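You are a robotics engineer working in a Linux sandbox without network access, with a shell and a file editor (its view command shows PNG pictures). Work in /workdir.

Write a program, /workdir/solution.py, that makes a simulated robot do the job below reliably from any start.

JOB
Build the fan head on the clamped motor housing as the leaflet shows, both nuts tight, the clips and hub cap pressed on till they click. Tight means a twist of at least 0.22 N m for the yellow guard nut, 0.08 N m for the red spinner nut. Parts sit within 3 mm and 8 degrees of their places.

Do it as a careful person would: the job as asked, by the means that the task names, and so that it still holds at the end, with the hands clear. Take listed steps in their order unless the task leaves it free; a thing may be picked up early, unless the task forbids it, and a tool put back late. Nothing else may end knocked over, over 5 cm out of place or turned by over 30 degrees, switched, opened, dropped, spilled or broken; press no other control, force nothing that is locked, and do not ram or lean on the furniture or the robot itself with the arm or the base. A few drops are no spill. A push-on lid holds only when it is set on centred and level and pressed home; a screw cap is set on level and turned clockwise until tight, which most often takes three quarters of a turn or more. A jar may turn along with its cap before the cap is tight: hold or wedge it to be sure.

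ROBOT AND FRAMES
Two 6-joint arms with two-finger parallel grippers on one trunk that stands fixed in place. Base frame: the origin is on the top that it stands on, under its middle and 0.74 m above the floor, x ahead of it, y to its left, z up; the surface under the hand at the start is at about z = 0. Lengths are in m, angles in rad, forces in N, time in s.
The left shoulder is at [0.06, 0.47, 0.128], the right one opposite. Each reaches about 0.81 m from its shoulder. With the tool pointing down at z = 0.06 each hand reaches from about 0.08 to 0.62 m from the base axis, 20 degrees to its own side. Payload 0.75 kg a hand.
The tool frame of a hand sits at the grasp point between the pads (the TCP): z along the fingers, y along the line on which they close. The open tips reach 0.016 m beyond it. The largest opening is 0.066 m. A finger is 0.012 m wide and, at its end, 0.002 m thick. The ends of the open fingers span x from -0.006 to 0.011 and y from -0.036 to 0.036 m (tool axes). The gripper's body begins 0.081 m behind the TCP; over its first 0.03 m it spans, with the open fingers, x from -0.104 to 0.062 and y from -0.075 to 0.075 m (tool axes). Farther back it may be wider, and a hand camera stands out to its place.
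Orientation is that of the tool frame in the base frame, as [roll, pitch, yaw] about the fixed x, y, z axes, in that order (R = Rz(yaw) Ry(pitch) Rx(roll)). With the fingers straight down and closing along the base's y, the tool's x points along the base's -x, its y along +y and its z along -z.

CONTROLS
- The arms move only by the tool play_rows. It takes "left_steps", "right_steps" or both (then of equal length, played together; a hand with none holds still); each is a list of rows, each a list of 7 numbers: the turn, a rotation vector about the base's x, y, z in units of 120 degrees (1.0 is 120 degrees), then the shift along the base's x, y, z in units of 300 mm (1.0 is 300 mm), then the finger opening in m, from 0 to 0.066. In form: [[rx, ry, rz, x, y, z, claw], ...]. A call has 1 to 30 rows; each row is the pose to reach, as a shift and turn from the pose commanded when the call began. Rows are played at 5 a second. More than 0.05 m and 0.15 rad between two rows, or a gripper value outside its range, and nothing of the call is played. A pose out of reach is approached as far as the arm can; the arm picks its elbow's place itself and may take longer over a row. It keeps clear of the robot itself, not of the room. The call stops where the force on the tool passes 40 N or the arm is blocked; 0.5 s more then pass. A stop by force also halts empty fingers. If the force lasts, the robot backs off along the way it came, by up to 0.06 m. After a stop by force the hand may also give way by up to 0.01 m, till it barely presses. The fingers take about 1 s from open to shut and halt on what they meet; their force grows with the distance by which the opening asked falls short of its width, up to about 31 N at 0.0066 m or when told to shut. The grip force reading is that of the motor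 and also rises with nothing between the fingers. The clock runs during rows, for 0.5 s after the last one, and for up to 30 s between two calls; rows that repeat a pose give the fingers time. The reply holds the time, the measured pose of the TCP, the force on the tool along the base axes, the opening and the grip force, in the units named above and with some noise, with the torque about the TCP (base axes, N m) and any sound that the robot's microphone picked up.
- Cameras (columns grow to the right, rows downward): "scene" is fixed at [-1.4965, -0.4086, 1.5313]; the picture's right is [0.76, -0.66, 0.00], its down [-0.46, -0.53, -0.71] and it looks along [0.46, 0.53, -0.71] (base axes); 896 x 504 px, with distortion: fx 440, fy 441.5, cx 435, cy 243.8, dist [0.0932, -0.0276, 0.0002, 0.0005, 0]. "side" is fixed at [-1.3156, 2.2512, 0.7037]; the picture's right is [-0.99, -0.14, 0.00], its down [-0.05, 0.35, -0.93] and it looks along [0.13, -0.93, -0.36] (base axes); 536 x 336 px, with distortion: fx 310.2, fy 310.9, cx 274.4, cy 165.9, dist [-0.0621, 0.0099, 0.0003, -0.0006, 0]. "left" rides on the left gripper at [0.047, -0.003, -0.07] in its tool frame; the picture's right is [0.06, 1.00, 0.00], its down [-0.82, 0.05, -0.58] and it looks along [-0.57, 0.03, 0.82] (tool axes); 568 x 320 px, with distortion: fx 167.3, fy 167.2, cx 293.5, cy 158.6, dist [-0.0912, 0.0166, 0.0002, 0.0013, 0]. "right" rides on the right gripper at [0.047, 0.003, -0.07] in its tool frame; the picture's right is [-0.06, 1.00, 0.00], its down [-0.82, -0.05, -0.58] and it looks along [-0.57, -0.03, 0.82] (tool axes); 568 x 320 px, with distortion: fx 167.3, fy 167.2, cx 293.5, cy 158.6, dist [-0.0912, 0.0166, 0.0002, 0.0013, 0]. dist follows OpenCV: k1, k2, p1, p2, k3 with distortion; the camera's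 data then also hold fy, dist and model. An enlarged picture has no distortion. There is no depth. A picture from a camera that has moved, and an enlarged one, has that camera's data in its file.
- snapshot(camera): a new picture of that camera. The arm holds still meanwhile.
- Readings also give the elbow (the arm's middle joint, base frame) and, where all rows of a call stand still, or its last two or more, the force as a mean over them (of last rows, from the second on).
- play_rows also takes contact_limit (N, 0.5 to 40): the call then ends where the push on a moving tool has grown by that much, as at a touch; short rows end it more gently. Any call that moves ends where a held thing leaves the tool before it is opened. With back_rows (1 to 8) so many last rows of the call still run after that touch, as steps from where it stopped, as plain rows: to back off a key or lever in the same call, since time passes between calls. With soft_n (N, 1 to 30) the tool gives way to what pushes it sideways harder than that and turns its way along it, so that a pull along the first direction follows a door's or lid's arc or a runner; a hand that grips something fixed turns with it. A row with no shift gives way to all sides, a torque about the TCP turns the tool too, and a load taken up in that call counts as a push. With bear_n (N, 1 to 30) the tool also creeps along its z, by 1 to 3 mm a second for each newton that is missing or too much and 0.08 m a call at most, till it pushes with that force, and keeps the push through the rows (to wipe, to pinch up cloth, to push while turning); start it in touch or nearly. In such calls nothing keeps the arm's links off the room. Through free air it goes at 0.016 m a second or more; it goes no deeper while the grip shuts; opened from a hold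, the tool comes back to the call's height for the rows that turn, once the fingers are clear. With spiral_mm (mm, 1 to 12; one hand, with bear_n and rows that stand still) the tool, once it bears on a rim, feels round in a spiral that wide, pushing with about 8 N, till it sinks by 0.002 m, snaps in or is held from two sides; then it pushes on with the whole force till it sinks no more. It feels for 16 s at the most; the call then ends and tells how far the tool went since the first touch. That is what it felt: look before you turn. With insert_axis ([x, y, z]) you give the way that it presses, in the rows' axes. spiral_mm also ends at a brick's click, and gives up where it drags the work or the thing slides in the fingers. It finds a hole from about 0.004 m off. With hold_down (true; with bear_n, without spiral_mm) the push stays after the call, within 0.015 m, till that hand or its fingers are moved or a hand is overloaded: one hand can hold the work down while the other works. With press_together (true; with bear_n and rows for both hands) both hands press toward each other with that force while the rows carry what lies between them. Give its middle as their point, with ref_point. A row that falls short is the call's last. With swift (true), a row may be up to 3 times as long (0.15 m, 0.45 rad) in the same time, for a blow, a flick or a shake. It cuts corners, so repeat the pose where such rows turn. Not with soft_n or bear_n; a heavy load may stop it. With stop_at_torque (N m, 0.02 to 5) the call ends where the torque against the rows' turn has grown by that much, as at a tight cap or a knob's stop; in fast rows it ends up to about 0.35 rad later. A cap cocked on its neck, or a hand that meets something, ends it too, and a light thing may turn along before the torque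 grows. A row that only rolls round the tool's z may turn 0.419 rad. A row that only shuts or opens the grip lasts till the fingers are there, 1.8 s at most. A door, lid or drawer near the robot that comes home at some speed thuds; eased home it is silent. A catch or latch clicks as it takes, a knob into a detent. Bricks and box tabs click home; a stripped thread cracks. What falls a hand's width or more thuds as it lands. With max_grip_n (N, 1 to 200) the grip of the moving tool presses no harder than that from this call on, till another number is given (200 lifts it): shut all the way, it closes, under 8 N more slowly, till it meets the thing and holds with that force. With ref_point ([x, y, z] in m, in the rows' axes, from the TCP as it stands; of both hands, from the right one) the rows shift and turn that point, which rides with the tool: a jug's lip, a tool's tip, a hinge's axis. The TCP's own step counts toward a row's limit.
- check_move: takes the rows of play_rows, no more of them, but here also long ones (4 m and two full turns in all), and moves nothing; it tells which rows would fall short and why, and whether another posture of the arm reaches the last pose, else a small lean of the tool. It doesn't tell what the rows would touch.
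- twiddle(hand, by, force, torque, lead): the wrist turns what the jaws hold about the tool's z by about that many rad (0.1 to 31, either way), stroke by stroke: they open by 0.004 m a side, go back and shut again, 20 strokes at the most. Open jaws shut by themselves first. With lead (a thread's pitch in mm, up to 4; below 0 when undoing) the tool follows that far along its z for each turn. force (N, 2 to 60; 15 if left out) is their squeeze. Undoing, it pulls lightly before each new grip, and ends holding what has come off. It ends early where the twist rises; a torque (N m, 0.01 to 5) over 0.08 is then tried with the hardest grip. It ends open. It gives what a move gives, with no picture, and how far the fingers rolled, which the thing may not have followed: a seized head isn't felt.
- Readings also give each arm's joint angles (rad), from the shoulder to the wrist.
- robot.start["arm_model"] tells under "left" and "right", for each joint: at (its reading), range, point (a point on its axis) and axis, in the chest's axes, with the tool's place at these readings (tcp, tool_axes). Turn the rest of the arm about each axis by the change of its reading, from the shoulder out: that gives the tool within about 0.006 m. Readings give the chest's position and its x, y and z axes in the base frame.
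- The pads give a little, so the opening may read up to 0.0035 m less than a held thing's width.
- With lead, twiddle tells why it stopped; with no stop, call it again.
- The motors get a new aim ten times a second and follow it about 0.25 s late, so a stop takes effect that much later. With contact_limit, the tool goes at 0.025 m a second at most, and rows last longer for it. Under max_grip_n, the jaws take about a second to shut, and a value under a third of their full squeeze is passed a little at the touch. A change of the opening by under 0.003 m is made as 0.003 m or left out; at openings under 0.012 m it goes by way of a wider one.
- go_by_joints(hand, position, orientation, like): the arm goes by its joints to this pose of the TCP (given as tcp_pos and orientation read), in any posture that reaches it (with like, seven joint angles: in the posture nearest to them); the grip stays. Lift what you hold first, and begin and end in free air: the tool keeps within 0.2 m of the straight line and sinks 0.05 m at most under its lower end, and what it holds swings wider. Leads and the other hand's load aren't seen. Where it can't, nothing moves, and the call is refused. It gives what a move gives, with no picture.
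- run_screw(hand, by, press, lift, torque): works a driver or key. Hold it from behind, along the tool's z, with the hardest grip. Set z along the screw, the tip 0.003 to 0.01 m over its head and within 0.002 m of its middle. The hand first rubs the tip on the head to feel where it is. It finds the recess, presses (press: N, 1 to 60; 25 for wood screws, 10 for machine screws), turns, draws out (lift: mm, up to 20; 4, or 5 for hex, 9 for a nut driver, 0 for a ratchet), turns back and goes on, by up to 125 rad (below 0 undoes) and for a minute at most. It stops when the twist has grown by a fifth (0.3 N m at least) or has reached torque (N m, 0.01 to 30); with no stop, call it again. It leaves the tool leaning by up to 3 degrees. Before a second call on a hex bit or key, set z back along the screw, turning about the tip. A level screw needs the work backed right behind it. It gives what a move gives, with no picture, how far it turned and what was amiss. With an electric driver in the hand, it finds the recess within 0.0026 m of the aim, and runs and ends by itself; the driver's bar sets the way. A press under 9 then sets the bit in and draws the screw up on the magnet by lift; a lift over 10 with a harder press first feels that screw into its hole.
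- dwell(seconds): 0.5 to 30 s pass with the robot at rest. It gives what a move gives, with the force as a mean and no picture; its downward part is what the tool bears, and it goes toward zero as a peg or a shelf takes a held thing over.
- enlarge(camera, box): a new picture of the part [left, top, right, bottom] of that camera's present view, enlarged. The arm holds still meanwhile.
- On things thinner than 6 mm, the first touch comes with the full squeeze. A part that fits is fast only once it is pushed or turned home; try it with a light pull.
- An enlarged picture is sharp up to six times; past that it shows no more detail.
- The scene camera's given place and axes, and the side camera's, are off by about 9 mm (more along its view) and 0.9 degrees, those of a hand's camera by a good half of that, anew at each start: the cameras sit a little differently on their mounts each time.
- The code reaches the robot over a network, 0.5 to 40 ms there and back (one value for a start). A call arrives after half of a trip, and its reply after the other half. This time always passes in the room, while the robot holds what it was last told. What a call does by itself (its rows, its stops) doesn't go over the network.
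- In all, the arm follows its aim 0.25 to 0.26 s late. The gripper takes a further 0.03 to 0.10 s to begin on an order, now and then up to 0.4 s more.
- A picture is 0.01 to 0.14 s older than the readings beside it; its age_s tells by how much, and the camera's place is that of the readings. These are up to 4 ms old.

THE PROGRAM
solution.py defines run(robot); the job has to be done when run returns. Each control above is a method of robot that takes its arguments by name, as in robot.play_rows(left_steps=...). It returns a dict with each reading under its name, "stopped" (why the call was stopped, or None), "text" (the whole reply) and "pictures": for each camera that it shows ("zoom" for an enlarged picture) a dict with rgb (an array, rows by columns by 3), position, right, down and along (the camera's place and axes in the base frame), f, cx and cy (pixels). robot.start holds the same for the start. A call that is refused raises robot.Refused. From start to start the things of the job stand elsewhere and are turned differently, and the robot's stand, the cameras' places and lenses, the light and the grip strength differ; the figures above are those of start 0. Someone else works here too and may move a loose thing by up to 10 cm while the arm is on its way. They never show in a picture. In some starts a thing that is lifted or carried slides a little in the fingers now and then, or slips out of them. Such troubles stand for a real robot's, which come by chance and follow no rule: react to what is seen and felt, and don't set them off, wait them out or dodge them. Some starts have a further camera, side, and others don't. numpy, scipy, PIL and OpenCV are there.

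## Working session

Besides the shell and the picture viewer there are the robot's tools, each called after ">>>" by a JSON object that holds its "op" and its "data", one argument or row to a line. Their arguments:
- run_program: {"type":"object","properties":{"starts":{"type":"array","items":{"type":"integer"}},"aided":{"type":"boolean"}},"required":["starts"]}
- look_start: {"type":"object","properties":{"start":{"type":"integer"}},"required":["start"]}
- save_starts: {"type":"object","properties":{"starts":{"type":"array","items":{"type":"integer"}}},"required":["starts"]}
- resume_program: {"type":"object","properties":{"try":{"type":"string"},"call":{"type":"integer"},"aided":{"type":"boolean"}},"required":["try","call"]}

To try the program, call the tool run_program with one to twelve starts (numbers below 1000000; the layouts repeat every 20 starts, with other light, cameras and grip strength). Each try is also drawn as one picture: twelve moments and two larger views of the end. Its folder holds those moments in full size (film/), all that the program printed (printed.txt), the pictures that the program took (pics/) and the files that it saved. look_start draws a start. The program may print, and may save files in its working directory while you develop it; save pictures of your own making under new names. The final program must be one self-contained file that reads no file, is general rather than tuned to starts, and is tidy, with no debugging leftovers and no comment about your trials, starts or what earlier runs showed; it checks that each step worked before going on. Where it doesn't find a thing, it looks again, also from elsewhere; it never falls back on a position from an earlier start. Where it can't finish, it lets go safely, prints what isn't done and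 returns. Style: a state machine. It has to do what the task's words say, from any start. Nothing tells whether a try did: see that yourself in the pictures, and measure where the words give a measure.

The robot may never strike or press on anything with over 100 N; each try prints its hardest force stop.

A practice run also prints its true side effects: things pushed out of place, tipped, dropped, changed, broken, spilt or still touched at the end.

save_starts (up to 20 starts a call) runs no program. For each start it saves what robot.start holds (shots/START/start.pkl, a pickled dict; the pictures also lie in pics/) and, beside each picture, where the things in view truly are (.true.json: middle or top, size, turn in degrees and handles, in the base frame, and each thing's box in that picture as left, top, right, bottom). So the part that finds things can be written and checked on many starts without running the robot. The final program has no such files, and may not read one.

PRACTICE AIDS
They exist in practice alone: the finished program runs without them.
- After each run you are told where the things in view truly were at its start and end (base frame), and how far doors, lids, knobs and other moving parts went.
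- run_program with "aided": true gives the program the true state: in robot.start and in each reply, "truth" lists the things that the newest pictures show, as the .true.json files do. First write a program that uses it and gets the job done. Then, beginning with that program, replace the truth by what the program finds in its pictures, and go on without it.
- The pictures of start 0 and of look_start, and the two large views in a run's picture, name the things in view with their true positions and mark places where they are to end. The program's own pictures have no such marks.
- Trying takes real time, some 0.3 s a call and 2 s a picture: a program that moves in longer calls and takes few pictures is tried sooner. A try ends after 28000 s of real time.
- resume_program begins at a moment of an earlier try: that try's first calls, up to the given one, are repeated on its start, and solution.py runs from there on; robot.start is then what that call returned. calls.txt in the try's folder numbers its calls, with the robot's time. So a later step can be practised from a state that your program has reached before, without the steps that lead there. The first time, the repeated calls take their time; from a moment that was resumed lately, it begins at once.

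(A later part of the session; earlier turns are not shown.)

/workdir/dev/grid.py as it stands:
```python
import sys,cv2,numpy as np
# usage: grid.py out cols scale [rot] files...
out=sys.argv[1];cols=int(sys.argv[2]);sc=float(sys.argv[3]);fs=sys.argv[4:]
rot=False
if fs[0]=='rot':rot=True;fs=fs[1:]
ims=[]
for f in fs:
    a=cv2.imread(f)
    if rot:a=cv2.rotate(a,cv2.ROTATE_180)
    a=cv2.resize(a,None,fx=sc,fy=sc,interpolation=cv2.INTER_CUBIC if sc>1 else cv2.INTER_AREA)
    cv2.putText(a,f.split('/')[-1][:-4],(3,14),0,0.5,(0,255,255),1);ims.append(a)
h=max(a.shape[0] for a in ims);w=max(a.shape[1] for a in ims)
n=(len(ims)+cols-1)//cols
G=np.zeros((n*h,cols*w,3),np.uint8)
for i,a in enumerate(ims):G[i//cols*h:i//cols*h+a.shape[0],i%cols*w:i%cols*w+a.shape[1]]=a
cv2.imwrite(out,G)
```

>>> {"op": "run_program", "data": {
  "starts": [132,135,136,137,138,139,140,141,142,143,144,145]
}}

```text
start 132: the program ran to its end; ended at 900 s after 499 calls; force stops 0; side effects: none; picture: runs/047_start132/film.png
truly, at the start (base frame, m): fan motor middle [0.454, -0.064, 0.039], turned 60.0 degrees; grey rear guard middle [0.209, 0.134, 0.022], turned 171.0 degrees; teal rotor middle [0.519, 0.248, 0.01], turned 62.0 degrees; white front guard middle [0.178, -0.19, 0.026], turned -99.0 degrees; yellow guard nut middle [0.317, 0.325, 0.007], turned 152.0 degrees; red spinner nut middle [0.484, 0.097, 0.008], turned 134.0 degrees; teal hub cap middle [0.434, -0.24, 0.007], turned -138.0 degrees; blue guard clip middle [0.382, -0.305, 0.007], turned 130.0 degrees; blue guard clip middle [0.21, -0.406, 0.007], turned 113.0 degrees; blue guard clip middle [0.367, -0.23, 0.007], turned 87.0 degrees; blue guard clip middle [0.431, 0.07, 0.007],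 turned -72.0 degrees; leaflet middle [0.634, -0.14, 0.133], turned -90.0 degrees
truly, at the end (base frame, m): fan motor middle [0.31, -0.02, 0.087], turned 86.0 degrees; grey rear guard middle [0.311, -0.02, 0.092], turned -180.0 degrees; teal rotor middle [0.317, -0.021, 0.106], turned 26.0 degrees; white front guard middle [0.31, -0.021, 0.127], turned 0.0 degrees; yellow guard nut middle [0.31, -0.02, 0.081], turned 67.0 degrees; red spinner nut middle [0.31, -0.02, 0.124], turned 11.0 degrees; teal hub cap middle [0.31, -0.021, 0.148], turned -108.0 degrees; blue guard clip middle [0.387, -0.095, 0.112], turned 64.0 degrees; blue guard clip middle [0.236, -0.096, 0.112], turned 110.0 degrees; blue guard clip middle [0.386, 0.056, 0.112], turned -71.0 degrees; leaflet middle [0.634, -0.14, 0.133], turned -90.0 degrees
approach: the blue guard clip is not where it was
The fan head is built.

start 135: the program ran to its end; ended at 973 s after 529 calls; force stops 0; side effects: none; picture: runs/047_start135/film.png
truly, at the start (base frame, m): fan motor middle [0.455, 0.017, 0.039], turned -98.0 degrees; grey rear guard middle [0.238, 0.252, 0.022], turned 21.0 degrees; teal rotor middle [0.512, 0.233, 0.01], turned 71.0 degrees; white front guard middle [0.211, -0.185, 0.026], turned -74.0 degrees; yellow guard nut middle [0.368, 0.429, 0.007], turned -18.0 degrees; red spinner nut middle [0.404, -0.281, 0.008], turned -86.0 degrees; teal hub cap middle [0.332, -0.424, 0.007], turned 49.0 degrees; blue guard clip middle [0.385, 0.072, 0.007], turned 11.0 degrees; blue guard clip middle [0.428, -0.099, 0.007], turned 23.0 degrees; blue guard clip middle [0.387, 0.164, 0.007], turned 178.0 degrees; blue guard clip middle [0.408, -0.234, 0.007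], turned 24.0 degrees; leaflet middle [0.634, -0.09, 0.133], turned -90.0 degrees
truly, at the end (base frame, m): fan motor middle [0.31, 0.031, 0.087], turned -94.0 degrees; grey rear guard middle [0.309, 0.031, 0.092], turned 0.0 degrees; teal rotor middle [0.317, 0.029, 0.106], turned 25.0 degrees; white front guard middle [0.309, 0.03, 0.127], turned 0.0 degrees; yellow guard nut middle [0.31, 0.03, 0.081], turned -73.0 degrees; teal hub cap middle [0.309, 0.03, 0.148], turned 64.0 degrees; blue guard clip middle [0.385, -0.045, 0.112], turned 22.0 degrees; blue guard clip middle [0.385, 0.106, 0.112], turned 147.0 degrees
The fan head is built.

start 136: the program ran to its end; ended at 960 s after 524 calls; force stops 0; side effects: none; picture: runs/047_start136/film.png
truly, at the start (base frame, m): fan motor middle [0.364, 0.306, 0.039], turned -113.0 degrees; grey rear guard middle [0.203, 0.284, 0.022], turned -77.0 degrees; teal rotor middle [0.448, 0.178, 0.01], turned -70.0 degrees; white front guard middle [0.232, -0.223, 0.026], turned 17.0 degrees; yellow guard nut middle [0.477, 0.382, 0.007], turned 138.0 degrees; red spinner nut middle [0.418, -0.018, 0.008], turned 141.0 degrees; teal hub cap middle [0.434, -0.318, 0.007], turned 43.0 degrees; blue guard clip middle [0.276, 0.084, 0.007], turned 78.0 degrees; blue guard clip middle [0.38, -0.178, 0.007], turned -15.0 degrees; blue guard clip middle [0.352, -0.015, 0.007], turned -147.0 degrees; blue guard clip middle [0.233, -0.409, 0.007], turned -91.0 degrees; leaflet middle [0.584, -0.14, 0.133], turned -90.0 degrees
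truly, at the end (base frame, m): fan motor middle [0.26, -0.02, 0.087], turned -94.0 degrees; grey rear guard middle [0.26, -0.02, 0.092], turned -180.0 degrees; teal rotor middle [0.254, -0.025, 0.106], turned -99.0 degrees; white front guard middle [0.26, -0.021, 0.127], turned 0.0 degrees; yellow guard nut middle [0.26, -0.02, 0.081], turned 89.0 degrees; red spinner nut middle [0.26, -0.02, 0.124], turned 60.0 degrees; teal hub cap middle [0.26, -0.021, 0.148], turned 12.0 degrees; blue guard clip middle [0.185, 0.056, 0.112], turned 46.0 degrees; blue guard clip middle [0.185, -0.096, 0.112], turned 70.0 degrees; blue guard clip middle [0.336, 0.056, 0.112], turned 75.0 degrees; blue guard clip middle [0.336, -0.095, 0.112], turned -116.0 degrees; leaflet middle [0.584, -0.14, 0.133], turned -90.0 degrees
The fan head is built.

start 137: the program ran to its end; ended at 986 s after 535 calls; force stops 0; side effects: none; picture: runs/047_start137/film.png
truly, at the start (base frame, m): fan motor middle [0.394, -0.029, 0.039], turned -106.0 degrees; grey rear guard middle [0.203, 0.115, 0.022], turned -156.0 degrees; teal rotor middle [0.508, 0.133, 0.01], turned 172.0 degrees; white front guard middle [0.055, -0.208, 0.026], turned -88.0 degrees; yellow guard nut middle [0.334, 0.302, 0.007], turned -2.0 degrees; red spinner nut middle [0.372, -0.206, 0.008], turned -132.0 degrees; teal hub cap middle [0.207, -0.488, 0.007], turned -36.0 degrees; blue guard clip middle [0.253, -0.161, 0.007], turned 133.0 degrees; blue guard clip middle [0.389, -0.098, 0.007], turned 3.0 degrees; blue guard clip middle [0.343, -0.395, 0.007], turned 148.0 degrees; leaflet middle [0.534, -0.19, 0.133], turned -90.0 degrees
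truly, at the end (base frame, m): fan motor middle [0.21, -0.071, 0.087], turned -94.0 degrees; grey rear guard middle [0.209, -0.07, 0.092], turned -90.0 degrees; teal rotor middle [0.214, -0.065, 0.106], turned 99.0 degrees; white front guard middle [0.209, -0.069, 0.127], turned -90.0 degrees; red spinner nut middle [0.21, -0.071, 0.124], turned -137.0 degrees; teal hub cap middle [0.209, -0.069, 0.148], turned 38.0 degrees; blue guard clip middle [0.285, -0.145, 0.112], turned 0.0 degrees; blue guard clip middle [0.285, 0.006, 0.112], turned 45.0 degrees; leaflet middle [0.534, -0.19, 0.133], turned -90.0 degrees
The fan head is built.

start 138: the program ran to its end; ended at 1127 s after 609 calls; force stops 1, the hardest at 40 N; side effects: none; picture: runs/047_start138/film.png
truly, at the start (base frame, m): fan motor middle [0.415, 0.39, 0.039], turned 44.0 degrees; grey rear guard middle [0.288, 0.213, 0.022], turned -97.0 degrees; teal rotor middle [0.517, 0.262, 0.01], turned -84.0 degrees; white front guard middle [0.166, -0.23, 0.026], turned 13.0 degrees; yellow guard nut middle [0.277, 0.421, 0.007], turned -39.0 degrees; red spinner nut middle [0.403, -0.145, 0.008], turned 63.0 degrees; teal hub cap middle [0.332, -0.286, 0.007], turned -61.0 degrees; blue guard clip middle [0.441, 0.096, 0.007], turned 147.0 degrees; blue guard clip middle [0.427, -0.267, 0.007], turned -120.0 degrees; blue guard clip middle [0.385, -0.024, 0.007], turned 102.0 degrees; blue guard clip middle [0.473, -0.217, 0.007], turned 154.0 degrees; leaflet middle [0.62, -0.101, 0.133], turned -89.0 degrees
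truly, at the end (base frame, m): fan motor middle [0.31, 0.03, 0.087], turned -94.0 degrees; grey rear guard middle [0.309, 0.03, 0.092], turned -90.0 degrees; teal rotor middle [0.302, 0.029, 0.106], turned -133.0 degrees; white front guard middle [0.309, 0.03, 0.127], turned 180.0 degrees; yellow guard nut middle [0.31, 0.03, 0.081], turned -104.0 degrees; red spinner nut middle [0.31, 0.03, 0.124], turned 103.0 degrees; teal hub cap middle [0.309, 0.03, 0.148], turned -32.0 degrees; blue guard clip middle [0.234, 0.106, 0.112], turned 160.0 degrees; blue guard clip middle [0.385, -0.046, 0.112], turned -20.0 degrees; blue guard clip middle [0.234, -0.045, 0.112], turned 156.0 degrees; blue guard clip middle [0.385, 0.106, 0.112], turned 107.0 degrees
verify: the blue guard clip is not home
verify: the blue guard clip is not home
verify: the teal hub cap is not home
The fan head is built.

start 139: the program ran to its end; ended at 986 s after 541 calls; force stops 0; side effects: none; picture: runs/047_start139/film.png
truly, at the start (base frame, m): fan motor middle [0.495, -0.229, 0.039], turned -172.0 degrees; grey rear guard middle [0.171, 0.189, 0.022], turned 126.0 degrees; teal rotor middle [0.464, 0.28, 0.01], turned -47.0 degrees; white front guard middle [0.175, -0.151, 0.026], turned -78.0 degrees; yellow guard nut middle [0.366, 0.475, 0.007], turned 47.0 degrees; red spinner nut middle [0.472, -0.074, 0.008], turned 118.0 degrees; teal hub cap middle [0.382, -0.245, 0.007], turned 50.0 degrees; blue guard clip middle [0.421, 0.107, 0.007], turned -16.0 degrees; blue guard clip middle [0.373, -0.072, 0.007], turned 31.0 degrees; blue guard clip middle [0.498, -0.295, 0.007], turned -66.0 degrees; blue guard clip middle [0.491, 0.083, 0.007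], turned -44.0 degrees; leaflet middle [0.634, -0.09, 0.133], turned -90.0 degrees
truly, at the end (base frame, m): fan motor middle [0.31, 0.03, 0.087], turned -94.0 degrees; grey rear guard middle [0.31, 0.029, 0.092], turned 91.0 degrees; teal rotor middle [0.306, 0.024, 0.106], turned -89.0 degrees; white front guard middle [0.311, 0.029, 0.127], turned 1.0 degrees; yellow guard nut middle [0.31, 0.03, 0.081], turned -15.0 degrees; red spinner nut middle [0.31, 0.03, 0.124], turned -126.0 degrees; teal hub cap middle [0.311, 0.029, 0.148], turned 80.0 degrees; blue guard clip middle [0.385, 0.106, 0.112], turned -4.0 degrees; blue guard clip middle [0.387, -0.045, 0.112], turned 117.0 degrees; blue guard clip middle [0.236, -0.047, 0.112], turned -110.0 degrees; blue guard clip middle [0.233, 0.104, 0.112], turned -64.0 degrees
verify: the blue guard clip is not home
verify: the blue guard clip is not home
The fan head is built.

start 140: the program ran to its end; ended at 973 s after 561 calls; force stops 0; side effects: none; picture: runs/047_start140/film.png
truly, at the start (base frame, m): grey rear guard middle [0.197, 0.201, 0.022], turned -83.0 degrees; teal rotor middle [0.411, 0.19, 0.01], turned -17.0 degrees; white front guard middle [0.16, -0.195, 0.026], turned -71.0 degrees; yellow guard nut middle [0.415, 0.37, 0.007], turned -16.0 degrees; red spinner nut middle [0.337, -0.046, 0.008], turned 29.0 degrees; teal hub cap middle [0.432, -0.279, 0.007], turned 96.0 degrees; blue guard clip middle [0.391, -0.005, 0.007], turned -27.0 degrees; blue guard clip middle [0.453, -0.337, 0.007], turned -107.0 degrees; blue guard clip middle [0.349, -0.168, 0.007], turned -59.0 degrees; blue guard clip middle [0.432, -0.156, 0.007], turned -179.0 degrees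; leaflet middle [0.584, -0.14, 0.133], turned -90.0 degrees
truly, at the end (base frame, m): fan motor middle [0.26, -0.021, 0.087], turned -94.0 degrees; grey rear guard middle [0.26, -0.02, 0.092], turned 0.0 degrees; teal rotor middle [0.26, -0.028, 0.106], turned -53.0 degrees; white front guard middle [0.261, -0.02, 0.127], turned -90.0 degrees; yellow guard nut middle [0.26, -0.02, 0.081], turned 179.0 degrees; red spinner nut middle [0.26, -0.021, 0.124], turned 87.0 degrees; teal hub cap middle [0.261, -0.02, 0.148], turned 71.0 degrees; blue guard clip middle [0.184, -0.095, 0.112], turned -70.0 degrees; blue guard clip middle [0.335, -0.096, 0.112], turned -23.0 degrees; blue guard clip middle [0.185, 0.056, 0.112], turned -111.0 degrees; leaflet middle [0.584, -0.14, 0.133], turned -90.0 degrees
verify: the blue guard clip is not home
The fan head is built.

start 141: the program ran to its end; ended at 978 s after 535 calls; force stops 0; side effects: none; picture: runs/047_start141/film.png
truly, at the start (base frame, m): fan motor middle [0.221, -0.032, 0.039], turned 127.0 degrees; grey rear guard middle [0.24, 0.143, 0.022], turned -76.0 degrees; teal rotor middle [0.569, 0.231, 0.01], turned -126.0 degrees; white front guard middle [0.359, -0.245, 0.026], turned -91.0 degrees; yellow guard nut middle [0.181, 0.32, 0.007], turned -59.0 degrees; red spinner nut middle [0.401, -0.033, 0.008], turned -134.0 degrees; teal hub cap middle [0.205, -0.397, 0.007], turned -150.0 degrees; blue guard clip middle [0.216, -0.16, 0.007], turned 131.0 degrees; blue guard clip middle [0.453, -0.113, 0.007], turned 19.0 degrees; blue guard clip middle [0.495, -0.226, 0.007], turned -46.0 degrees; blue guard clip middle [0.336, -0.436, 0.007], turned -74.0 degrees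; leaflet middle [0.634, -0.14, 0.133], turned -90.0 degrees
truly, at the end (base frame, m): fan motor middle [0.31, -0.02, 0.087], turned 86.0 degrees; grey rear guard middle [0.31, -0.02, 0.092], turned -90.0 degrees; teal rotor middle [0.305, -0.025, 0.106], turned -89.0 degrees; white front guard middle [0.309, -0.02, 0.127], turned -90.0 degrees; yellow guard nut middle [0.31, -0.02, 0.081], turned -93.0 degrees; teal hub cap middle [0.309, -0.02, 0.148], turned 16.0 degrees; blue guard clip middle [0.386, 0.055, 0.112], turned 156.0 degrees; blue guard clip middle [0.385, -0.096, 0.112], turned -3.0 degrees; leaflet middle [0.634, -0.14, 0.133], turned -90.0 degrees
verify: the blue guard clip is not home
The fan head is built.

start 142: the program ran to its end; ended at 1081 s after 670 calls; force stops 0; side effects: none; picture: runs/047_start142/film.png
truly, at the start (base frame, m): fan motor middle [0.288, 0.03, 0.039], turned -92.0 degrees; grey rear guard middle [0.325, 0.212, 0.022], turned -80.0 degrees; teal rotor middle [0.568, 0.205, 0.01], turned -68.0 degrees; white front guard middle [0.24, -0.183, 0.026], turned -105.0 degrees; yellow guard nut middle [0.383, 0.406, 0.007], turned 177.0 degrees; red spinner nut middle [0.475, 0.024, 0.008], turned 63.0 degrees; teal hub cap middle [0.249, -0.384, 0.007], turned 146.0 degrees; blue guard clip middle [0.27, 0.071, 0.007], turned 153.0 degrees; blue guard clip middle [0.375, -0.337, 0.007], turned -163.0 degrees; blue guard clip middle [0.441, -0.107, 0.007], turned 149.0 degrees; blue guard clip middle [0.37, -0.442, 0.007], turned 129.0 degrees; leaflet middle [0.631, -0.196, 0.133], turned -88.0 degrees
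truly, at the end (base frame, m): fan motor middle [0.36, -0.02, 0.087], turned -94.0 degrees; grey rear guard middle [0.36, -0.02, 0.092], turned -90.0 degrees; teal rotor middle [0.353, -0.024, 0.106], turned -112.0 degrees; white front guard middle [0.355, -0.014, 0.127], turned -76.0 degrees; yellow guard nut middle [0.36, -0.02, 0.081], turned 48.0 degrees; teal hub cap middle [0.249, -0.384, 0.007], turned 146.0 degrees; blue guard clip middle [0.415, -0.276, 0.007], turned 123.0 degrees; blue guard clip middle [0.375, -0.337, 0.007], turned -163.0 degrees; blue guard clip middle [0.454, -0.357, 0.007], turned 162.0 degrees; blue guard clip middle [0.37, -0.442, 0.007], turned 129.0 degrees; leaflet middle [0.631, -0.196, 0.133], turned -88.0 degrees
carry: the right arm was stopped on its way
choose: not found: white front guard
choose: not found: white front guard
choose: not found: white front guard
Not mounted: white front guard, blue guard clip, blue guard clip, blue guard clip, blue guard clip, teal hub cap

start 143: the program ran to its end; ended at 976 s after 530 calls; force stops 0; side effects: none; picture: runs/047_start143/film.png
truly, at the start (base frame, m): fan motor middle [0.353, 0.388, 0.039], turned 150.0 degrees; grey rear guard middle [0.198, 0.183, 0.022], turned -85.0 degrees; teal rotor middle [0.416, 0.208, 0.01], turned -64.0 degrees; white front guard middle [0.213, -0.157, 0.026], turned 158.0 degrees; yellow guard nut middle [0.507, 0.358, 0.007], turned 177.0 degrees; red spinner nut middle [0.489, 0.03, 0.008], turned -97.0 degrees; teal hub cap middle [0.424, -0.381, 0.007], turned 108.0 degrees; blue guard clip middle [0.41, -0.084, 0.007], turned 87.0 degrees; blue guard clip middle [0.392, -0.161, 0.007], turned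 151.0 degrees; blue guard clip middle [0.218, 0.048, 0.007], turned -102.0 degrees; blue guard clip middle [0.456, -0.129, 0.007], turned -9.0 degrees; leaflet middle [0.634, -0.09, 0.133], turned -90.0 degrees
truly, at the end (base frame, m): fan motor middle [0.31, 0.029, 0.087], turned 86.0 degrees; grey rear guard middle [0.309, 0.03, 0.092], turned -90.0 degrees; teal rotor middle [0.308, 0.036, 0.106], turned 151.0 degrees; white front guard middle [0.309, 0.029, 0.127], turned 90.0 degrees; yellow guard nut middle [0.31, 0.03, 0.081], turned 127.0 degrees; red spinner nut middle [0.31, 0.029, 0.124], turned -87.0 degrees; teal hub cap middle [0.309, 0.029, 0.148], turned 154.0 degrees; blue guard clip middle [0.385, -0.045, 0.112], turned -109.0 degrees
approach: the teal rotor is not where it was
The fan head is built.

start 144: the program ran to its end; ended at 1024 s after 540 calls; force stops 0; side effects: none; picture: runs/047_start144/film.png
truly, at the start (base frame, m): fan motor middle [0.462, -0.025, 0.039], turned 42.0 degrees; grey rear guard middle [0.214, 0.227, 0.022], turned -33.0 degrees; teal rotor middle [0.541, 0.232, 0.01], turned 170.0 degrees; white front guard middle [0.218, -0.223, 0.026], turned -162.0 degrees; yellow guard nut middle [0.436, 0.392, 0.007], turned -71.0 degrees; red spinner nut middle [0.448, -0.292, 0.008], turned 6.0 degrees; teal hub cap middle [0.489, -0.399, 0.007], turned 29.0 degrees; blue guard clip middle [0.189, 0.045, 0.007], turned 2.0 degrees; blue guard clip middle [0.298, -0.055, 0.007], turned 24.0 degrees; blue guard clip middle [0.416, 0.08, 0.007], turned -32.0 degrees; blue guard clip middle [0.36, -0.385, 0.007], turned -150.0 degrees; leaflet middle [0.634, -0.09, 0.133], turned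 -90.0 degrees
truly, at the end (base frame, m): fan motor middle [0.31, 0.03, 0.087], turned 86.0 degrees; grey rear guard middle [0.309, 0.03, 0.092], turned -90.0 degrees; teal rotor middle [0.314, 0.036, 0.106], turned 93.0 degrees; white front guard middle [0.309, 0.029, 0.127], turned 90.0 degrees; yellow guard nut middle [0.31, 0.03, 0.081], turned -121.0 degrees; teal hub cap middle [0.309, 0.029, 0.148], turned 72.0 degrees; blue guard clip middle [0.385, -0.046, 0.112], turned 68.0 degrees; blue guard clip middle [0.385, 0.106, 0.112], turned 157.0 degrees; blue guard clip middle [0.233, 0.105, 0.112], turned -21.0 degrees; blue guard clip middle [0.234, -0.046, 0.112], turned -113.0 degrees
The fan head is built.

start 145: the program ran to its end; ended at 1050 s after 572 calls; force stops 1, the hardest at 40 N; side effects: none; picture: runs/047_start145/film.png
truly, at the start (base frame, m): fan motor middle [0.38, 0.286, 0.039], turned -108.0 degrees; grey rear guard middle [0.206, 0.245, 0.022], turned -71.0 degrees; teal rotor middle [0.536, 0.348, 0.01], turned -6.0 degrees; white front guard middle [0.329, -0.136, 0.026], turned -79.0 degrees; yellow guard nut middle [0.401, 0.183, 0.007], turned -46.0 degrees; red spinner nut middle [0.381, 0.023, 0.008], turned -96.0 degrees; teal hub cap middle [0.419, -0.382, 0.007], turned 97.0 degrees; blue guard clip middle [0.17, 0.016, 0.007], turned 135.0 degrees; blue guard clip middle [0.341, 0.041, 0.007], turned 23.0 degrees; blue guard clip middle [0.403, -0.322, 0.007], turned -4.0 degrees; blue guard clip middle [0.141, -0.221, 0.007], turned -5.0 degrees; leaflet middle [0.58, -0.06, 0.133], turned -89.0 degrees
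truly, at the end (base frame, m): fan motor middle [0.26, 0.029, 0.087], turned -94.0 degrees; grey rear guard middle [0.26, 0.03, 0.092], turned 0.0 degrees; teal rotor middle [0.257, 0.022, 0.106], turned -70.0 degrees; white front guard middle [0.26, 0.029, 0.127], turned -90.0 degrees; yellow guard nut middle [0.26, 0.03, 0.081], turned -82.0 degrees; red spinner nut middle [0.26, 0.029, 0.124], turned -9.0 degrees; teal hub cap middle [0.26, 0.029, 0.148], turned 156.0 degrees; blue guard clip middle [0.185, 0.107, 0.112], turned -160.0 degrees; blue guard clip middle [0.335, -0.046, 0.112], turned 101.0 degrees; blue guard clip middle [0.184, -0.045, 0.112], turned -34.0 degrees
approach: the blue guard clip is not where it was
verify: the blue guard clip is not home
The fan head is built.
```

```bash
cd /workdir; grep -n "MOVE white front" -A60 runs/047_start142/log.txt | cut -c1-220 | head -100; ls runs/047_start142/ck_*
```

```text
405:[368 729] MOVE white front guard right effort 0.8 from [ 247.3 -185.3   -0.1] to seat lean -0.15 
406-[368 729] STATE measure white front guard
407-[370 732] look grey rear guard 0.94 n 173/232 moved [ 0.1 -0.1 -0.4 -0.3  0.7 -4.5]
408-[372 735] look grey rear guard 0.92 n 159/232 moved [ 0.1  0.3 -0.3 -1.1  1.2 -1.6]
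409-[374 738] look grey rear guard 0.89 n 168/232 moved [ 0.3  0.2 -0.  -0.6 -0.8  0.1]
410-[374 738] STATE approach white front guard
411-[376 742] look white front guard 0.96 n 108/161 moved [ 0.3  0.2 -0.1 -0.1 -0.6 -0.6]
412-[377 745]   glide  miss [-0.1 -0.2 -0.1] [-0.2  1.6  2.6] F [3.8 6.2 0. ] w 46.0
413-[378 745] look white front guard 0.92 n 72/123 moved [ 0.   0.2 -0.   0.9  0.4 -0.8]
414-[378 745] STATE grasp white front guard
415-[379 747]   glide  miss [ 0.1 -0.4  0.1] [ 1.7  3.3 -1.6] F [-1.2 -0.7 -1.4] w 46.0
416-[379 747]   trim  miss [ 0.1 -0.5  0.1] [ 1.7  3.3 -1.6] F [-1.2 -0.7 -1.4]
417-[380 748]   fingers 32.5
418-[381 748] regard white front guard 0.91 0.91 n 59/110 moved [ 0.9  0.9  0.3  1.2  0.3 -1.3]
419-[381 748]   held [ 9.9 -0.  58.9] [-152.2   -1.  -988.3]
420-[381 748] STATE lift white front guard
421-[382 751]   glide  miss [-1.3 -0.9 -1.3] [-2.6  9.  -0.8] F [-0.5 -0.5 -1.4] w 32.5
422-[383 753]   glide  miss [ 0.2 -0.1 -1. ] [-0.5 -1.7 -0.3] F [ 1.5  3.  -2.6] w 32.5
423-[384 755]   glide  miss [-0.4 -1.1  0.3] [-0.2 -0.5  3. ] F [-1.1 -1.1 -1.2] w 32.5
424-[385 755] regard white front guard 0.88 0.86 n 57/110 moved [ 0.   0.1 -0.   2.3 -0.7  1.3]
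425-[385 755]   held [ 9.8 -0.  58.9] [-149.9   -1.5 -988.7]
426-[385 755] STATE carry white front guard
427-[386 761] REPLY play_rows stopped in row 23 (right hand): the held thing left the tool; the commanded pose is now the measured one None []
428-[386 761] TROUBLE carry the right arm was stopped on its way
429-[386 761] STATE recover white front guard
430-[387 762]   push 0  F [0.3 1.9 0.7] at [366.2 -25.2 221.9]  w 0.0
431-[388 764]   fingers 45.4
432-[389 766]   glide  miss [ 1.4  0.9 -6.6] [-1.3 10.   2.8] F [10.6 15.7  9.5] w 45.4
433-[389 766] STATE choose 
434-[390 766] look white front guard 0.36 n 38/152 moved [ -0.4   0.1  -8.5 -57.1  49.2  -6.2]
435-[392 770] look white front guard 0.44 n 55/151 moved [ 0.3 -0.2 -6.8  1.6 29.7  1. ]
436-[394 774] look white front guard 0.53 n 64/154 moved [  0.5  -0.  -12.2  17.4  -7.7   3.6]
437-[397 777] spot white front guard 0.29 0.31 0.32 0.32 0.30 n 41/148 moved [ -7.9 -28.8  -0.3  -2.    0.4  45.7]
438-[398 777] spot white front guard 0.07 0.09 0.10 0.05 0.07 n 12/123 moved [ 24.5  84.2  -0.1  -2.1  -0.7 -17.1]
439-[399 777] spot white front guard 0.07 0.06 0.04 0.05 0.08 n 10/124 moved [  2.7   5.3   0.1  -0.1   0.2 -13.7]
440-[402 782] spot white front guard 0.30 0.37 0.30 0.37 0.27 n 40/149 moved [ -5.2 -17.2   0.8   0.2   1.6 107.1]
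441-[403 782] spot white front guard 0.34 0.21 0.13 0.27 0.37 n 34/142 moved [-17.4  21.7   0.1   0.2  -1.   25. ]
442-[404 782] spot white front guard 0.23 0.18 0.22 0.26 0.19 n 30/146 moved [ -4.4  -9.2   0.3   1.5  -0.2 230. ]
443-[407 789] spot white front guard 0.27 0.22 0.21 0.19 0.22 n 23/140 moved [  7.8  27.2   0.1  -1.    0.8 106.3]
444-[408 789] spot white front guard 0.27 0.23 0.21 0.24 0.26 n 29/148 moved [  -3.6    0.8   -0.2    0.2    0.2 -126.9]
445-[409 789] spot white front guard 0.22 0.18 0.14 0.15 0.23 n 30/149 moved [  0.7  -0.6   0.3  -0.5  -0.9 147.4]
446-[412 793] spot white front guard 0.32 0.45 0.33 0.39 0.22 n 44/135 moved [ 14.1 -18.3  -0.9   0.8   1.6  22.1]
447-[413 793] spot white front guard 0.25 0.18 0.20 0.20 0.17 n 25/138 moved [  1.1 -13.2   0.1  -0.9  -0.1  13.6]
448-[414 793] spot white front guard 0.21 0.35 0.37 0.31 0.24 n 28/131 moved [  2.  -15.7  -0.3  -2.6  -1.2  28.3]
449-[417 797] spot white front guard 0.00 0.00 0.00 0.00 0.00 n 0/160 moved [0. 0. 0. 0. 0. 0.]
450-[420 800] spot white front guard 0.02 0.05 0.07 0.06 0.07 n 9/170 moved [ 3.2 12.5  0.1  0.2 -0.2 94. ]
451-[421 800] spot white front guard 0.04 0.00 0.04 0.04 0.04 n 4/160 moved [-13.8  -0.    0.    0.1   0.1 105. ]
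452-[422 800] spot white front guard 0.03 0.01 0.06 0.03 0.03 n 6/170 moved [ 11.1  19.    0.1   0.2  -0.3 159.9]
453-[425 805] spot white front guard 0.25 0.33 0.34 0.39 0.29 n 39/150 moved [ -0.3 -27.    0.    0.4   0.8 103.8]
454-[426 805] spot white front guard 0.07 0.07 0.04 0.03 0.07 n 9/122 moved [  -9.9    2.2    0.2   -0.2    0.2 -169.8]
455-[427 805] spot white front guard 0.13 0.10 0.15 0.05 0.05 n 17/113 moved [ -5.4  68.6   0.1   1.1   0.1 -19.1]
456-[431 813] spot white front guard 0.16 0.27 0.30 0.27 0.17 n 27/142 moved [ 11.8 -27.8  -0.2   2.4  -2.2  43.2]
457-[432 813] spot white front guard 0.23 0.25 0.22 0.21 0.14 n 22/134 moved [  5.3 -19.4   0.2  -0.2   0.1 215.6]
458-[433 813] spot white front guard 0.07 0.07 0.02 0.04 0.07 n 8/118 moved [  8.9 -14.9   0.4   1.1  -1.3 -18.6]
459-[436 817] spot white front guard 0.00 0.00 0.00 0.00 0.00 n 0/160 moved [0. 0. 0. 0. 0. 0.]
460-[439 820] spot white front guard 0.45 0.48 0.44 0.49 0.48 n 46/128 moved [-14.2  13.7   0.6   3.5   4.4 289.6]
461-[440 820] spot white front guard 0.07 0.06 0.04 0.02 0.05 n 9/135 moved [  -0.7   -3.8   -0.     0.     0.  -161.7]
462-[441 820] spot white front guard 0.26 0.12 0.29 0.31 0.34 n 30/128 moved [-12.6  25.7   0.9   0.4  -0.1  34. ]
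463-[444 825] spot white front guard 0.35 0.22 0.27 0.25 0.30 n 27/145 moved [-10.9  33.3  -0.1   1.2   2.3  22.4]
464-[445 825] spot white front guard 0.21 0.18 0.24 0.25 0.31 n 28/140 moved [ 22.3   3.6   0.1   0.7   0.5 -10.1]
465-[446 825] spot white front guard 0.14 0.27 0.23 0.19 0.15 n 29/147 moved [   7.1   25.3    0.4   -2.5   -1.2 -173.1]
runs/047_start142/ck_056_choose.pkl
runs/047_start142/ck_087_insert.pkl
runs/047_start142/ck_100_choose.pkl
runs/047_start142/ck_118_choose.pkl
runs/047_start142/ck_137_choose.pkl
runs/047_start142/ck_153_choose.pkl
runs/047_start142/ck_165_insert.pkl
runs/047_start142/ck_176_choose.pkl
runs/047_start142/ck_193_choose.pkl
runs/047_start142/ck_206_insert.pkl
runs/047_start142/ck_216_screw.pkl
runs/047_start142/ck_253_choose.pkl
runs/047_start142/ck_265_insert.pkl
runs/047_start142/ck_276_choose.pkl
runs/047_start142/ck_288_insert.pkl
runs/047_start142/ck_299_screw.pkl
runs/047_start142/ck_368_choose.pkl
runs/047_start142/ck_389_choose.pkl
runs/047_start142/ck_485_choose.pkl
runs/047_start142/ck_576_choose.pkl
runs/047_start142/ck_669_choose.pkl
```

View /workdir/runs/047_start142/film.png

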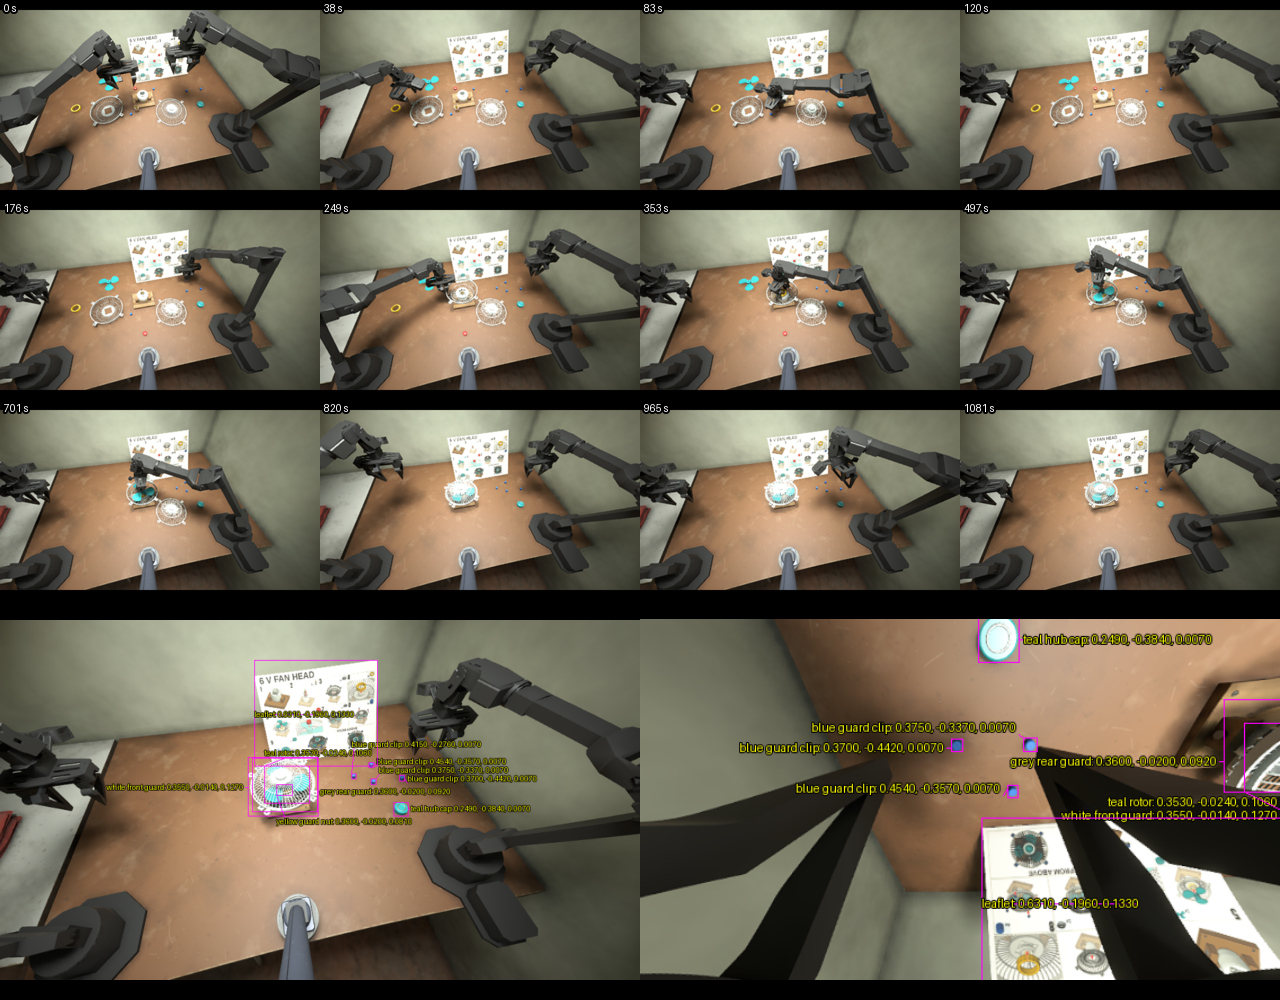

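```bash
cd /workdir; for f in runs/0[2-4]*/log.txt; do grep -H -B400 "left the tool" $f | grep "MOVE\|left the tool\|STATE" | awk -v f=$f '/MOVE/{m=$0} /STATE/{s=$4} /left the tool/{sub(/^[^ ]* [^ ]* MOVE/,"",m); print f, s, substr(m,1,95), substr($0, index($0,"stopped in"),20)}'; grep -A6 "left the tool" $f | grep "push 0" | sed 's/.* at /      at /'; done 2>/dev/null | cut -c1-220 | tail -60
```

```text
runs/030_start42/log.txt carry  fan motor right effort 2.5 from [298.7  28.6  -0. ] to seat lean -0.15 stopped in row 6 (ri
[80 82]   push 0  F [-0.8 -3.7 -1. ]  w 0.0
runs/034_start48/log.txt release  blue guard clip left effort 1.9 from [140.5 -81.3  -0.1] to seat lean 0.00 stopped in row 2 (le
[494 946]   push 0  F [ 4.  -7.6  4.4]  w 10.6
runs/036_start64/log.txt press  blue guard clip left effort 1.9 from [99.7 80.7  0. ] to seat lean -0.15  stopped in row 2 (le
[500 912]   push 0 h -10.8 F [-1.   0.3 -1.5]  w 0.0
runs/036_start66/log.txt lift  grey rear guard left effort 0.0 from [170.6 163.6  -0.2] to seat lean 0.00  stopped in row 8 (le
[149 214]   push 0  F [ 0.4 -1.8  1.8]  w 0.0
runs/042_start87/log.txt lift  fan motor left effort 3.1 from [287.6 358.5  -0. ] to seat lean 0.15  stopped in row 5 (le
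runs/042_start87/log.txt carry  teal rotor left effort 1.2 from [460.6 252.2   0. ] to seat lean -0.15  stopped in row 9 (le
      at [292.7 356.9  72.3]  w 5.3
      at [462.7 251.5 169.5] thud w 0.0
runs/043_start95/log.txt insert  teal rotor left effort 0.9 from [506.7 229.8  -0.1] to seat lean 0.00  stopped in row 1 (le
      at [313.1  28.3 163.5]  w 0.0
runs/043_start96/log.txt carry  white front guard right effort 0.3 from [ 229.8 -223.8   -0. ] to seat lean 0.00  stopped in row 5 (ri
      at [ 229.7 -242.   150.9]  w 0.0
runs/044_start100/log.txt lift  teal rotor left effort 1.2 from [402.1 195.1   0. ] to seat lean -0.15  stopped in row 7 (le
      at [402.4 194.3  46.9]  w 0.0
runs/044_start101/log.txt carry  white front guard right effort 0.4 from [ 363.3 -239.3   -0.1] to seat lean -0.15  stopped in row 6 (ri
      at [ 363.4 -236.6  149.7]  w 0.0
runs/044_start110/log.txt lift  teal rotor left effort 1.0 from [560.9 229.3   0. ] to seat lean 0.00  stopped in row 7 (le
      at [564.1 230.   49.1]  w 0.0
runs/046_start129/log.txt lift  fan motor left effort 2.5 from [346.9  49.   -0. ] to seat lean 0.00  stopped in row 7 (le
      at [347.1  47.1  69.6]  w 4.8
runs/047_start142/log.txt carry  white front guard right effort 0.8 from [ 247.3 -185.3   -0.1] to seat lean -0.15  stopped in row 23 (r
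      at [366.2 -25.2 221.9]  w 0.0
```

```bash
cd /workdir; ls runs/047_start142 | grep "^[ps]39\|^[ps]40"; python3 dev/grid.py /tmp/g.jpg 2 1.3 runs/047_start142/s39{0,2,4}_*.jpg runs/047_start142/p396_all.jpg; cat dev/devlib.py | head -120
```

```text
p396_all.jpg
p396_all.pkl
p401_all.jpg
p401_all.pkl
p406_all.jpg
p406_all.pkl
s390_guardw.jpg
s390_guardw.pkl
s392_guardw.jpg
s392_guardw.pkl
s394_guardw.jpg
s394_guardw.pkl
s397_guardw.jpg
s397_guardw.pkl
s398_guardw.jpg
s398_guardw.pkl
s399_guardw.jpg
s399_guardw.pkl
s402_guardw.jpg
s402_guardw.pkl
s403_guardw.jpg
s403_guardw.pkl
s404_guardw.jpg
s404_guardw.pkl
s407_guardw.jpg
s407_guardw.pkl
s408_guardw.jpg
s408_guardw.pkl
s409_guardw.jpg
s409_guardw.pkl

# ================= development helpers (not in the final program)
import pickle, os, sys, time, traceback, io
np.set_printoptions(precision=1, suppress=True, linewidth=200)
def log(*a):
    with open('log.txt', 'a') as f: print('[%d %.0f]' % (ROBOT.n, ROBOT.t), *a, file=f)
class Proxy:
    def __init__(s, robot): s.r = robot; s.n = 0; s.t = 0; s.start = robot.start; s.Refused = robot.Refused; s.last = robot.start
    def __getattr__(s, name):
        f = getattr(s.r, name)
        def call(**k):
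            s.n += 1; r = f(**k); s.t = r.get('time', s.t)
            if name == 'play_rows': s.last = r
            if r.get('stopped') or r.get('heard') or any('out of reach' in k for k in r): log('REPLY', name, r.get('stopped'), r.get('heard'), [k for k in r if 'out of reach' in k])
            return r
        return call
def overlay(sg):
    v = sg.view; a = np.ascontiguousarray(v.rgb.clip(0, 255).astype(np.uint8)[:, :, ::-1])
    if hasattr(sg, 'edges'):
        for p, g in zip(v.project(apply(sg.frame, sg.edges.points)), sg.good):
            cv2.circle(a, tuple(int(round(x * 16)) for x in p), 16, (0, 255, 0) if g else (255, 0, 255), -1, cv2.LINE_AA, 4)
    a = np.ascontiguousarray(a[::-1, ::-1]); cv2.putText(a, '%.2f %d/%d' % (sg.share, sg.count, sg.drawn), (3, 310), 0, 0.6, (0, 255, 255), 1)
    return a
def rawpic(view): return dict(rgb=view.rgb.astype(np.uint8), f=view.focal[0], fy=view.focal[1], cx=view.centre[0], cy=view.centre[1], dist=view.dist)
_SG = []
_init = Sighting.__init__
def _logged(s, view, shape, guess, spread, hiders=()):
    _init(s, view, shape, guess, spread, hiders); s.guess, s.spread = guess, spread; _SG.append(s)
Sighting.__init__ = _logged
def _flush(eyes, arm, what):
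    if not _SG: log(what, 'nothing to see'); return
    s = max(_SG, key=lambda s: s.share * s.count); view = s.view; tag = '%03d_%s' % (ROBOT.n, s.shape.name.split()[-1] + s.shape.name[0])
    cv2.imwrite('s' + tag + '.jpg', overlay(s))
    pic = rawpic(view); pic['rgb'] = cv2.imencode('.png', pic['rgb'])[1]
    pickle.dump(dict(pic=pic, guesses=[(x.guess, x.spread) for x in _SG], frame=s.frame, name=s.shape.name, opening=view.opening, mount=view.calibration.mount, tool=view.calibration.tool(view.angles),
                     others=[(p.shape.name, p.thing.frame) for p in eyes.bench.parts if p.thing], held=arm.held and (arm.held.shape.name, arm.held.in_camera)), open('s' + tag + '.pkl', 'wb'))
    log(what, s.shape.name, ' '.join('%.2f' % x.share for x in _SG[:8]), 'n %d/%d' % (s.count, s.drawn), 'moved', step_between(s.guess, s.frame) * 1e3); _SG.clear()
_sight = Eyes.sight
def _lsight(s, arm, part, guesses):
    r = _sight(s, arm, part, guesses); _flush(s, arm, sys._getframe(1).f_code.co_name); return r
Eyes.sight = _lsight
_laf = Eyes.sight_fingers
def _llaf(s, arm):
    r = _laf(s, arm); _flush(s, arm, 'fingers'); return r
Eyes.sight_fingers = _llaf
_chart = Chart.__init__
def _lchart(s, view, cue, hiders):
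    _chart(s, view, cue, hiders)
    if not hasattr(view, 'saved'):
        view.saved = 1; cv2.imwrite('p%03d_all.jpg' % ROBOT.n, view.rgb[::-1, ::-1, ::-1].astype(np.uint8))
        pickle.dump(dict(pic=rawpic(view), camera=view.camera, mount=view.calibration.mount), open('p%03d_all.pkl' % ROBOT.n, 'wb'))
Chart.__init__ = _lchart
def shot(arm, tag, box=None):
    v = arm.picture(box); cv2.imwrite('p%03d_%s.jpg' % (ROBOT.n, tag), v.rgb[::-1, ::-1, ::-1].astype(np.uint8)); return v
class _P(pickle.Pickler):
    def persistent_id(s, o):
        if o is ROBOT: return 'robot'
        if isinstance(o, type) and globals().get(o.__name__) is o: return 'c' + o.__name__
class _U(pickle.Unpickler):
    def persistent_load(s, p): return ROBOT if p == 'robot' else globals()[p[1:]]
def checkpoint(obj, tag):
    with open('ck_%s.pkl' % tag, 'wb') as f: _P(f).dump((ROBOT.n, obj))
def restore(path):
    ROBOT.n, obj = _U(open(path, 'rb')).load(); return obj
def run(robot):
    global ROBOT
    ROBOT = Proxy(robot); t = time.process_time()
    try: main(ROBOT)
    except Exception: log(traceback.format_exc()); print('EXC', traceback.format_exc()[-300:])
    log('cpu', time.process_time() - t)
_track = Arm.track
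def _ltrack(s, path, opening=None, free=True, start=None):
    q0, give, c0 = s.angles.copy(), s.give.copy(), s.commanded.copy(); t0 = ROBOT.t
    r = _track(s, path, opening, free, start)
    with open('track.pkl', 'ab') as f: pickle.dump(dict(n=ROBOT.n, side=s.side, q0=q0, path=np.array(path), give=give, q=s.angles.copy(), free=free, done=r, t=(t0, ROBOT.t), held=s.held and s.held.shape.name), f)
    return r
Arm.track = _ltrack
```

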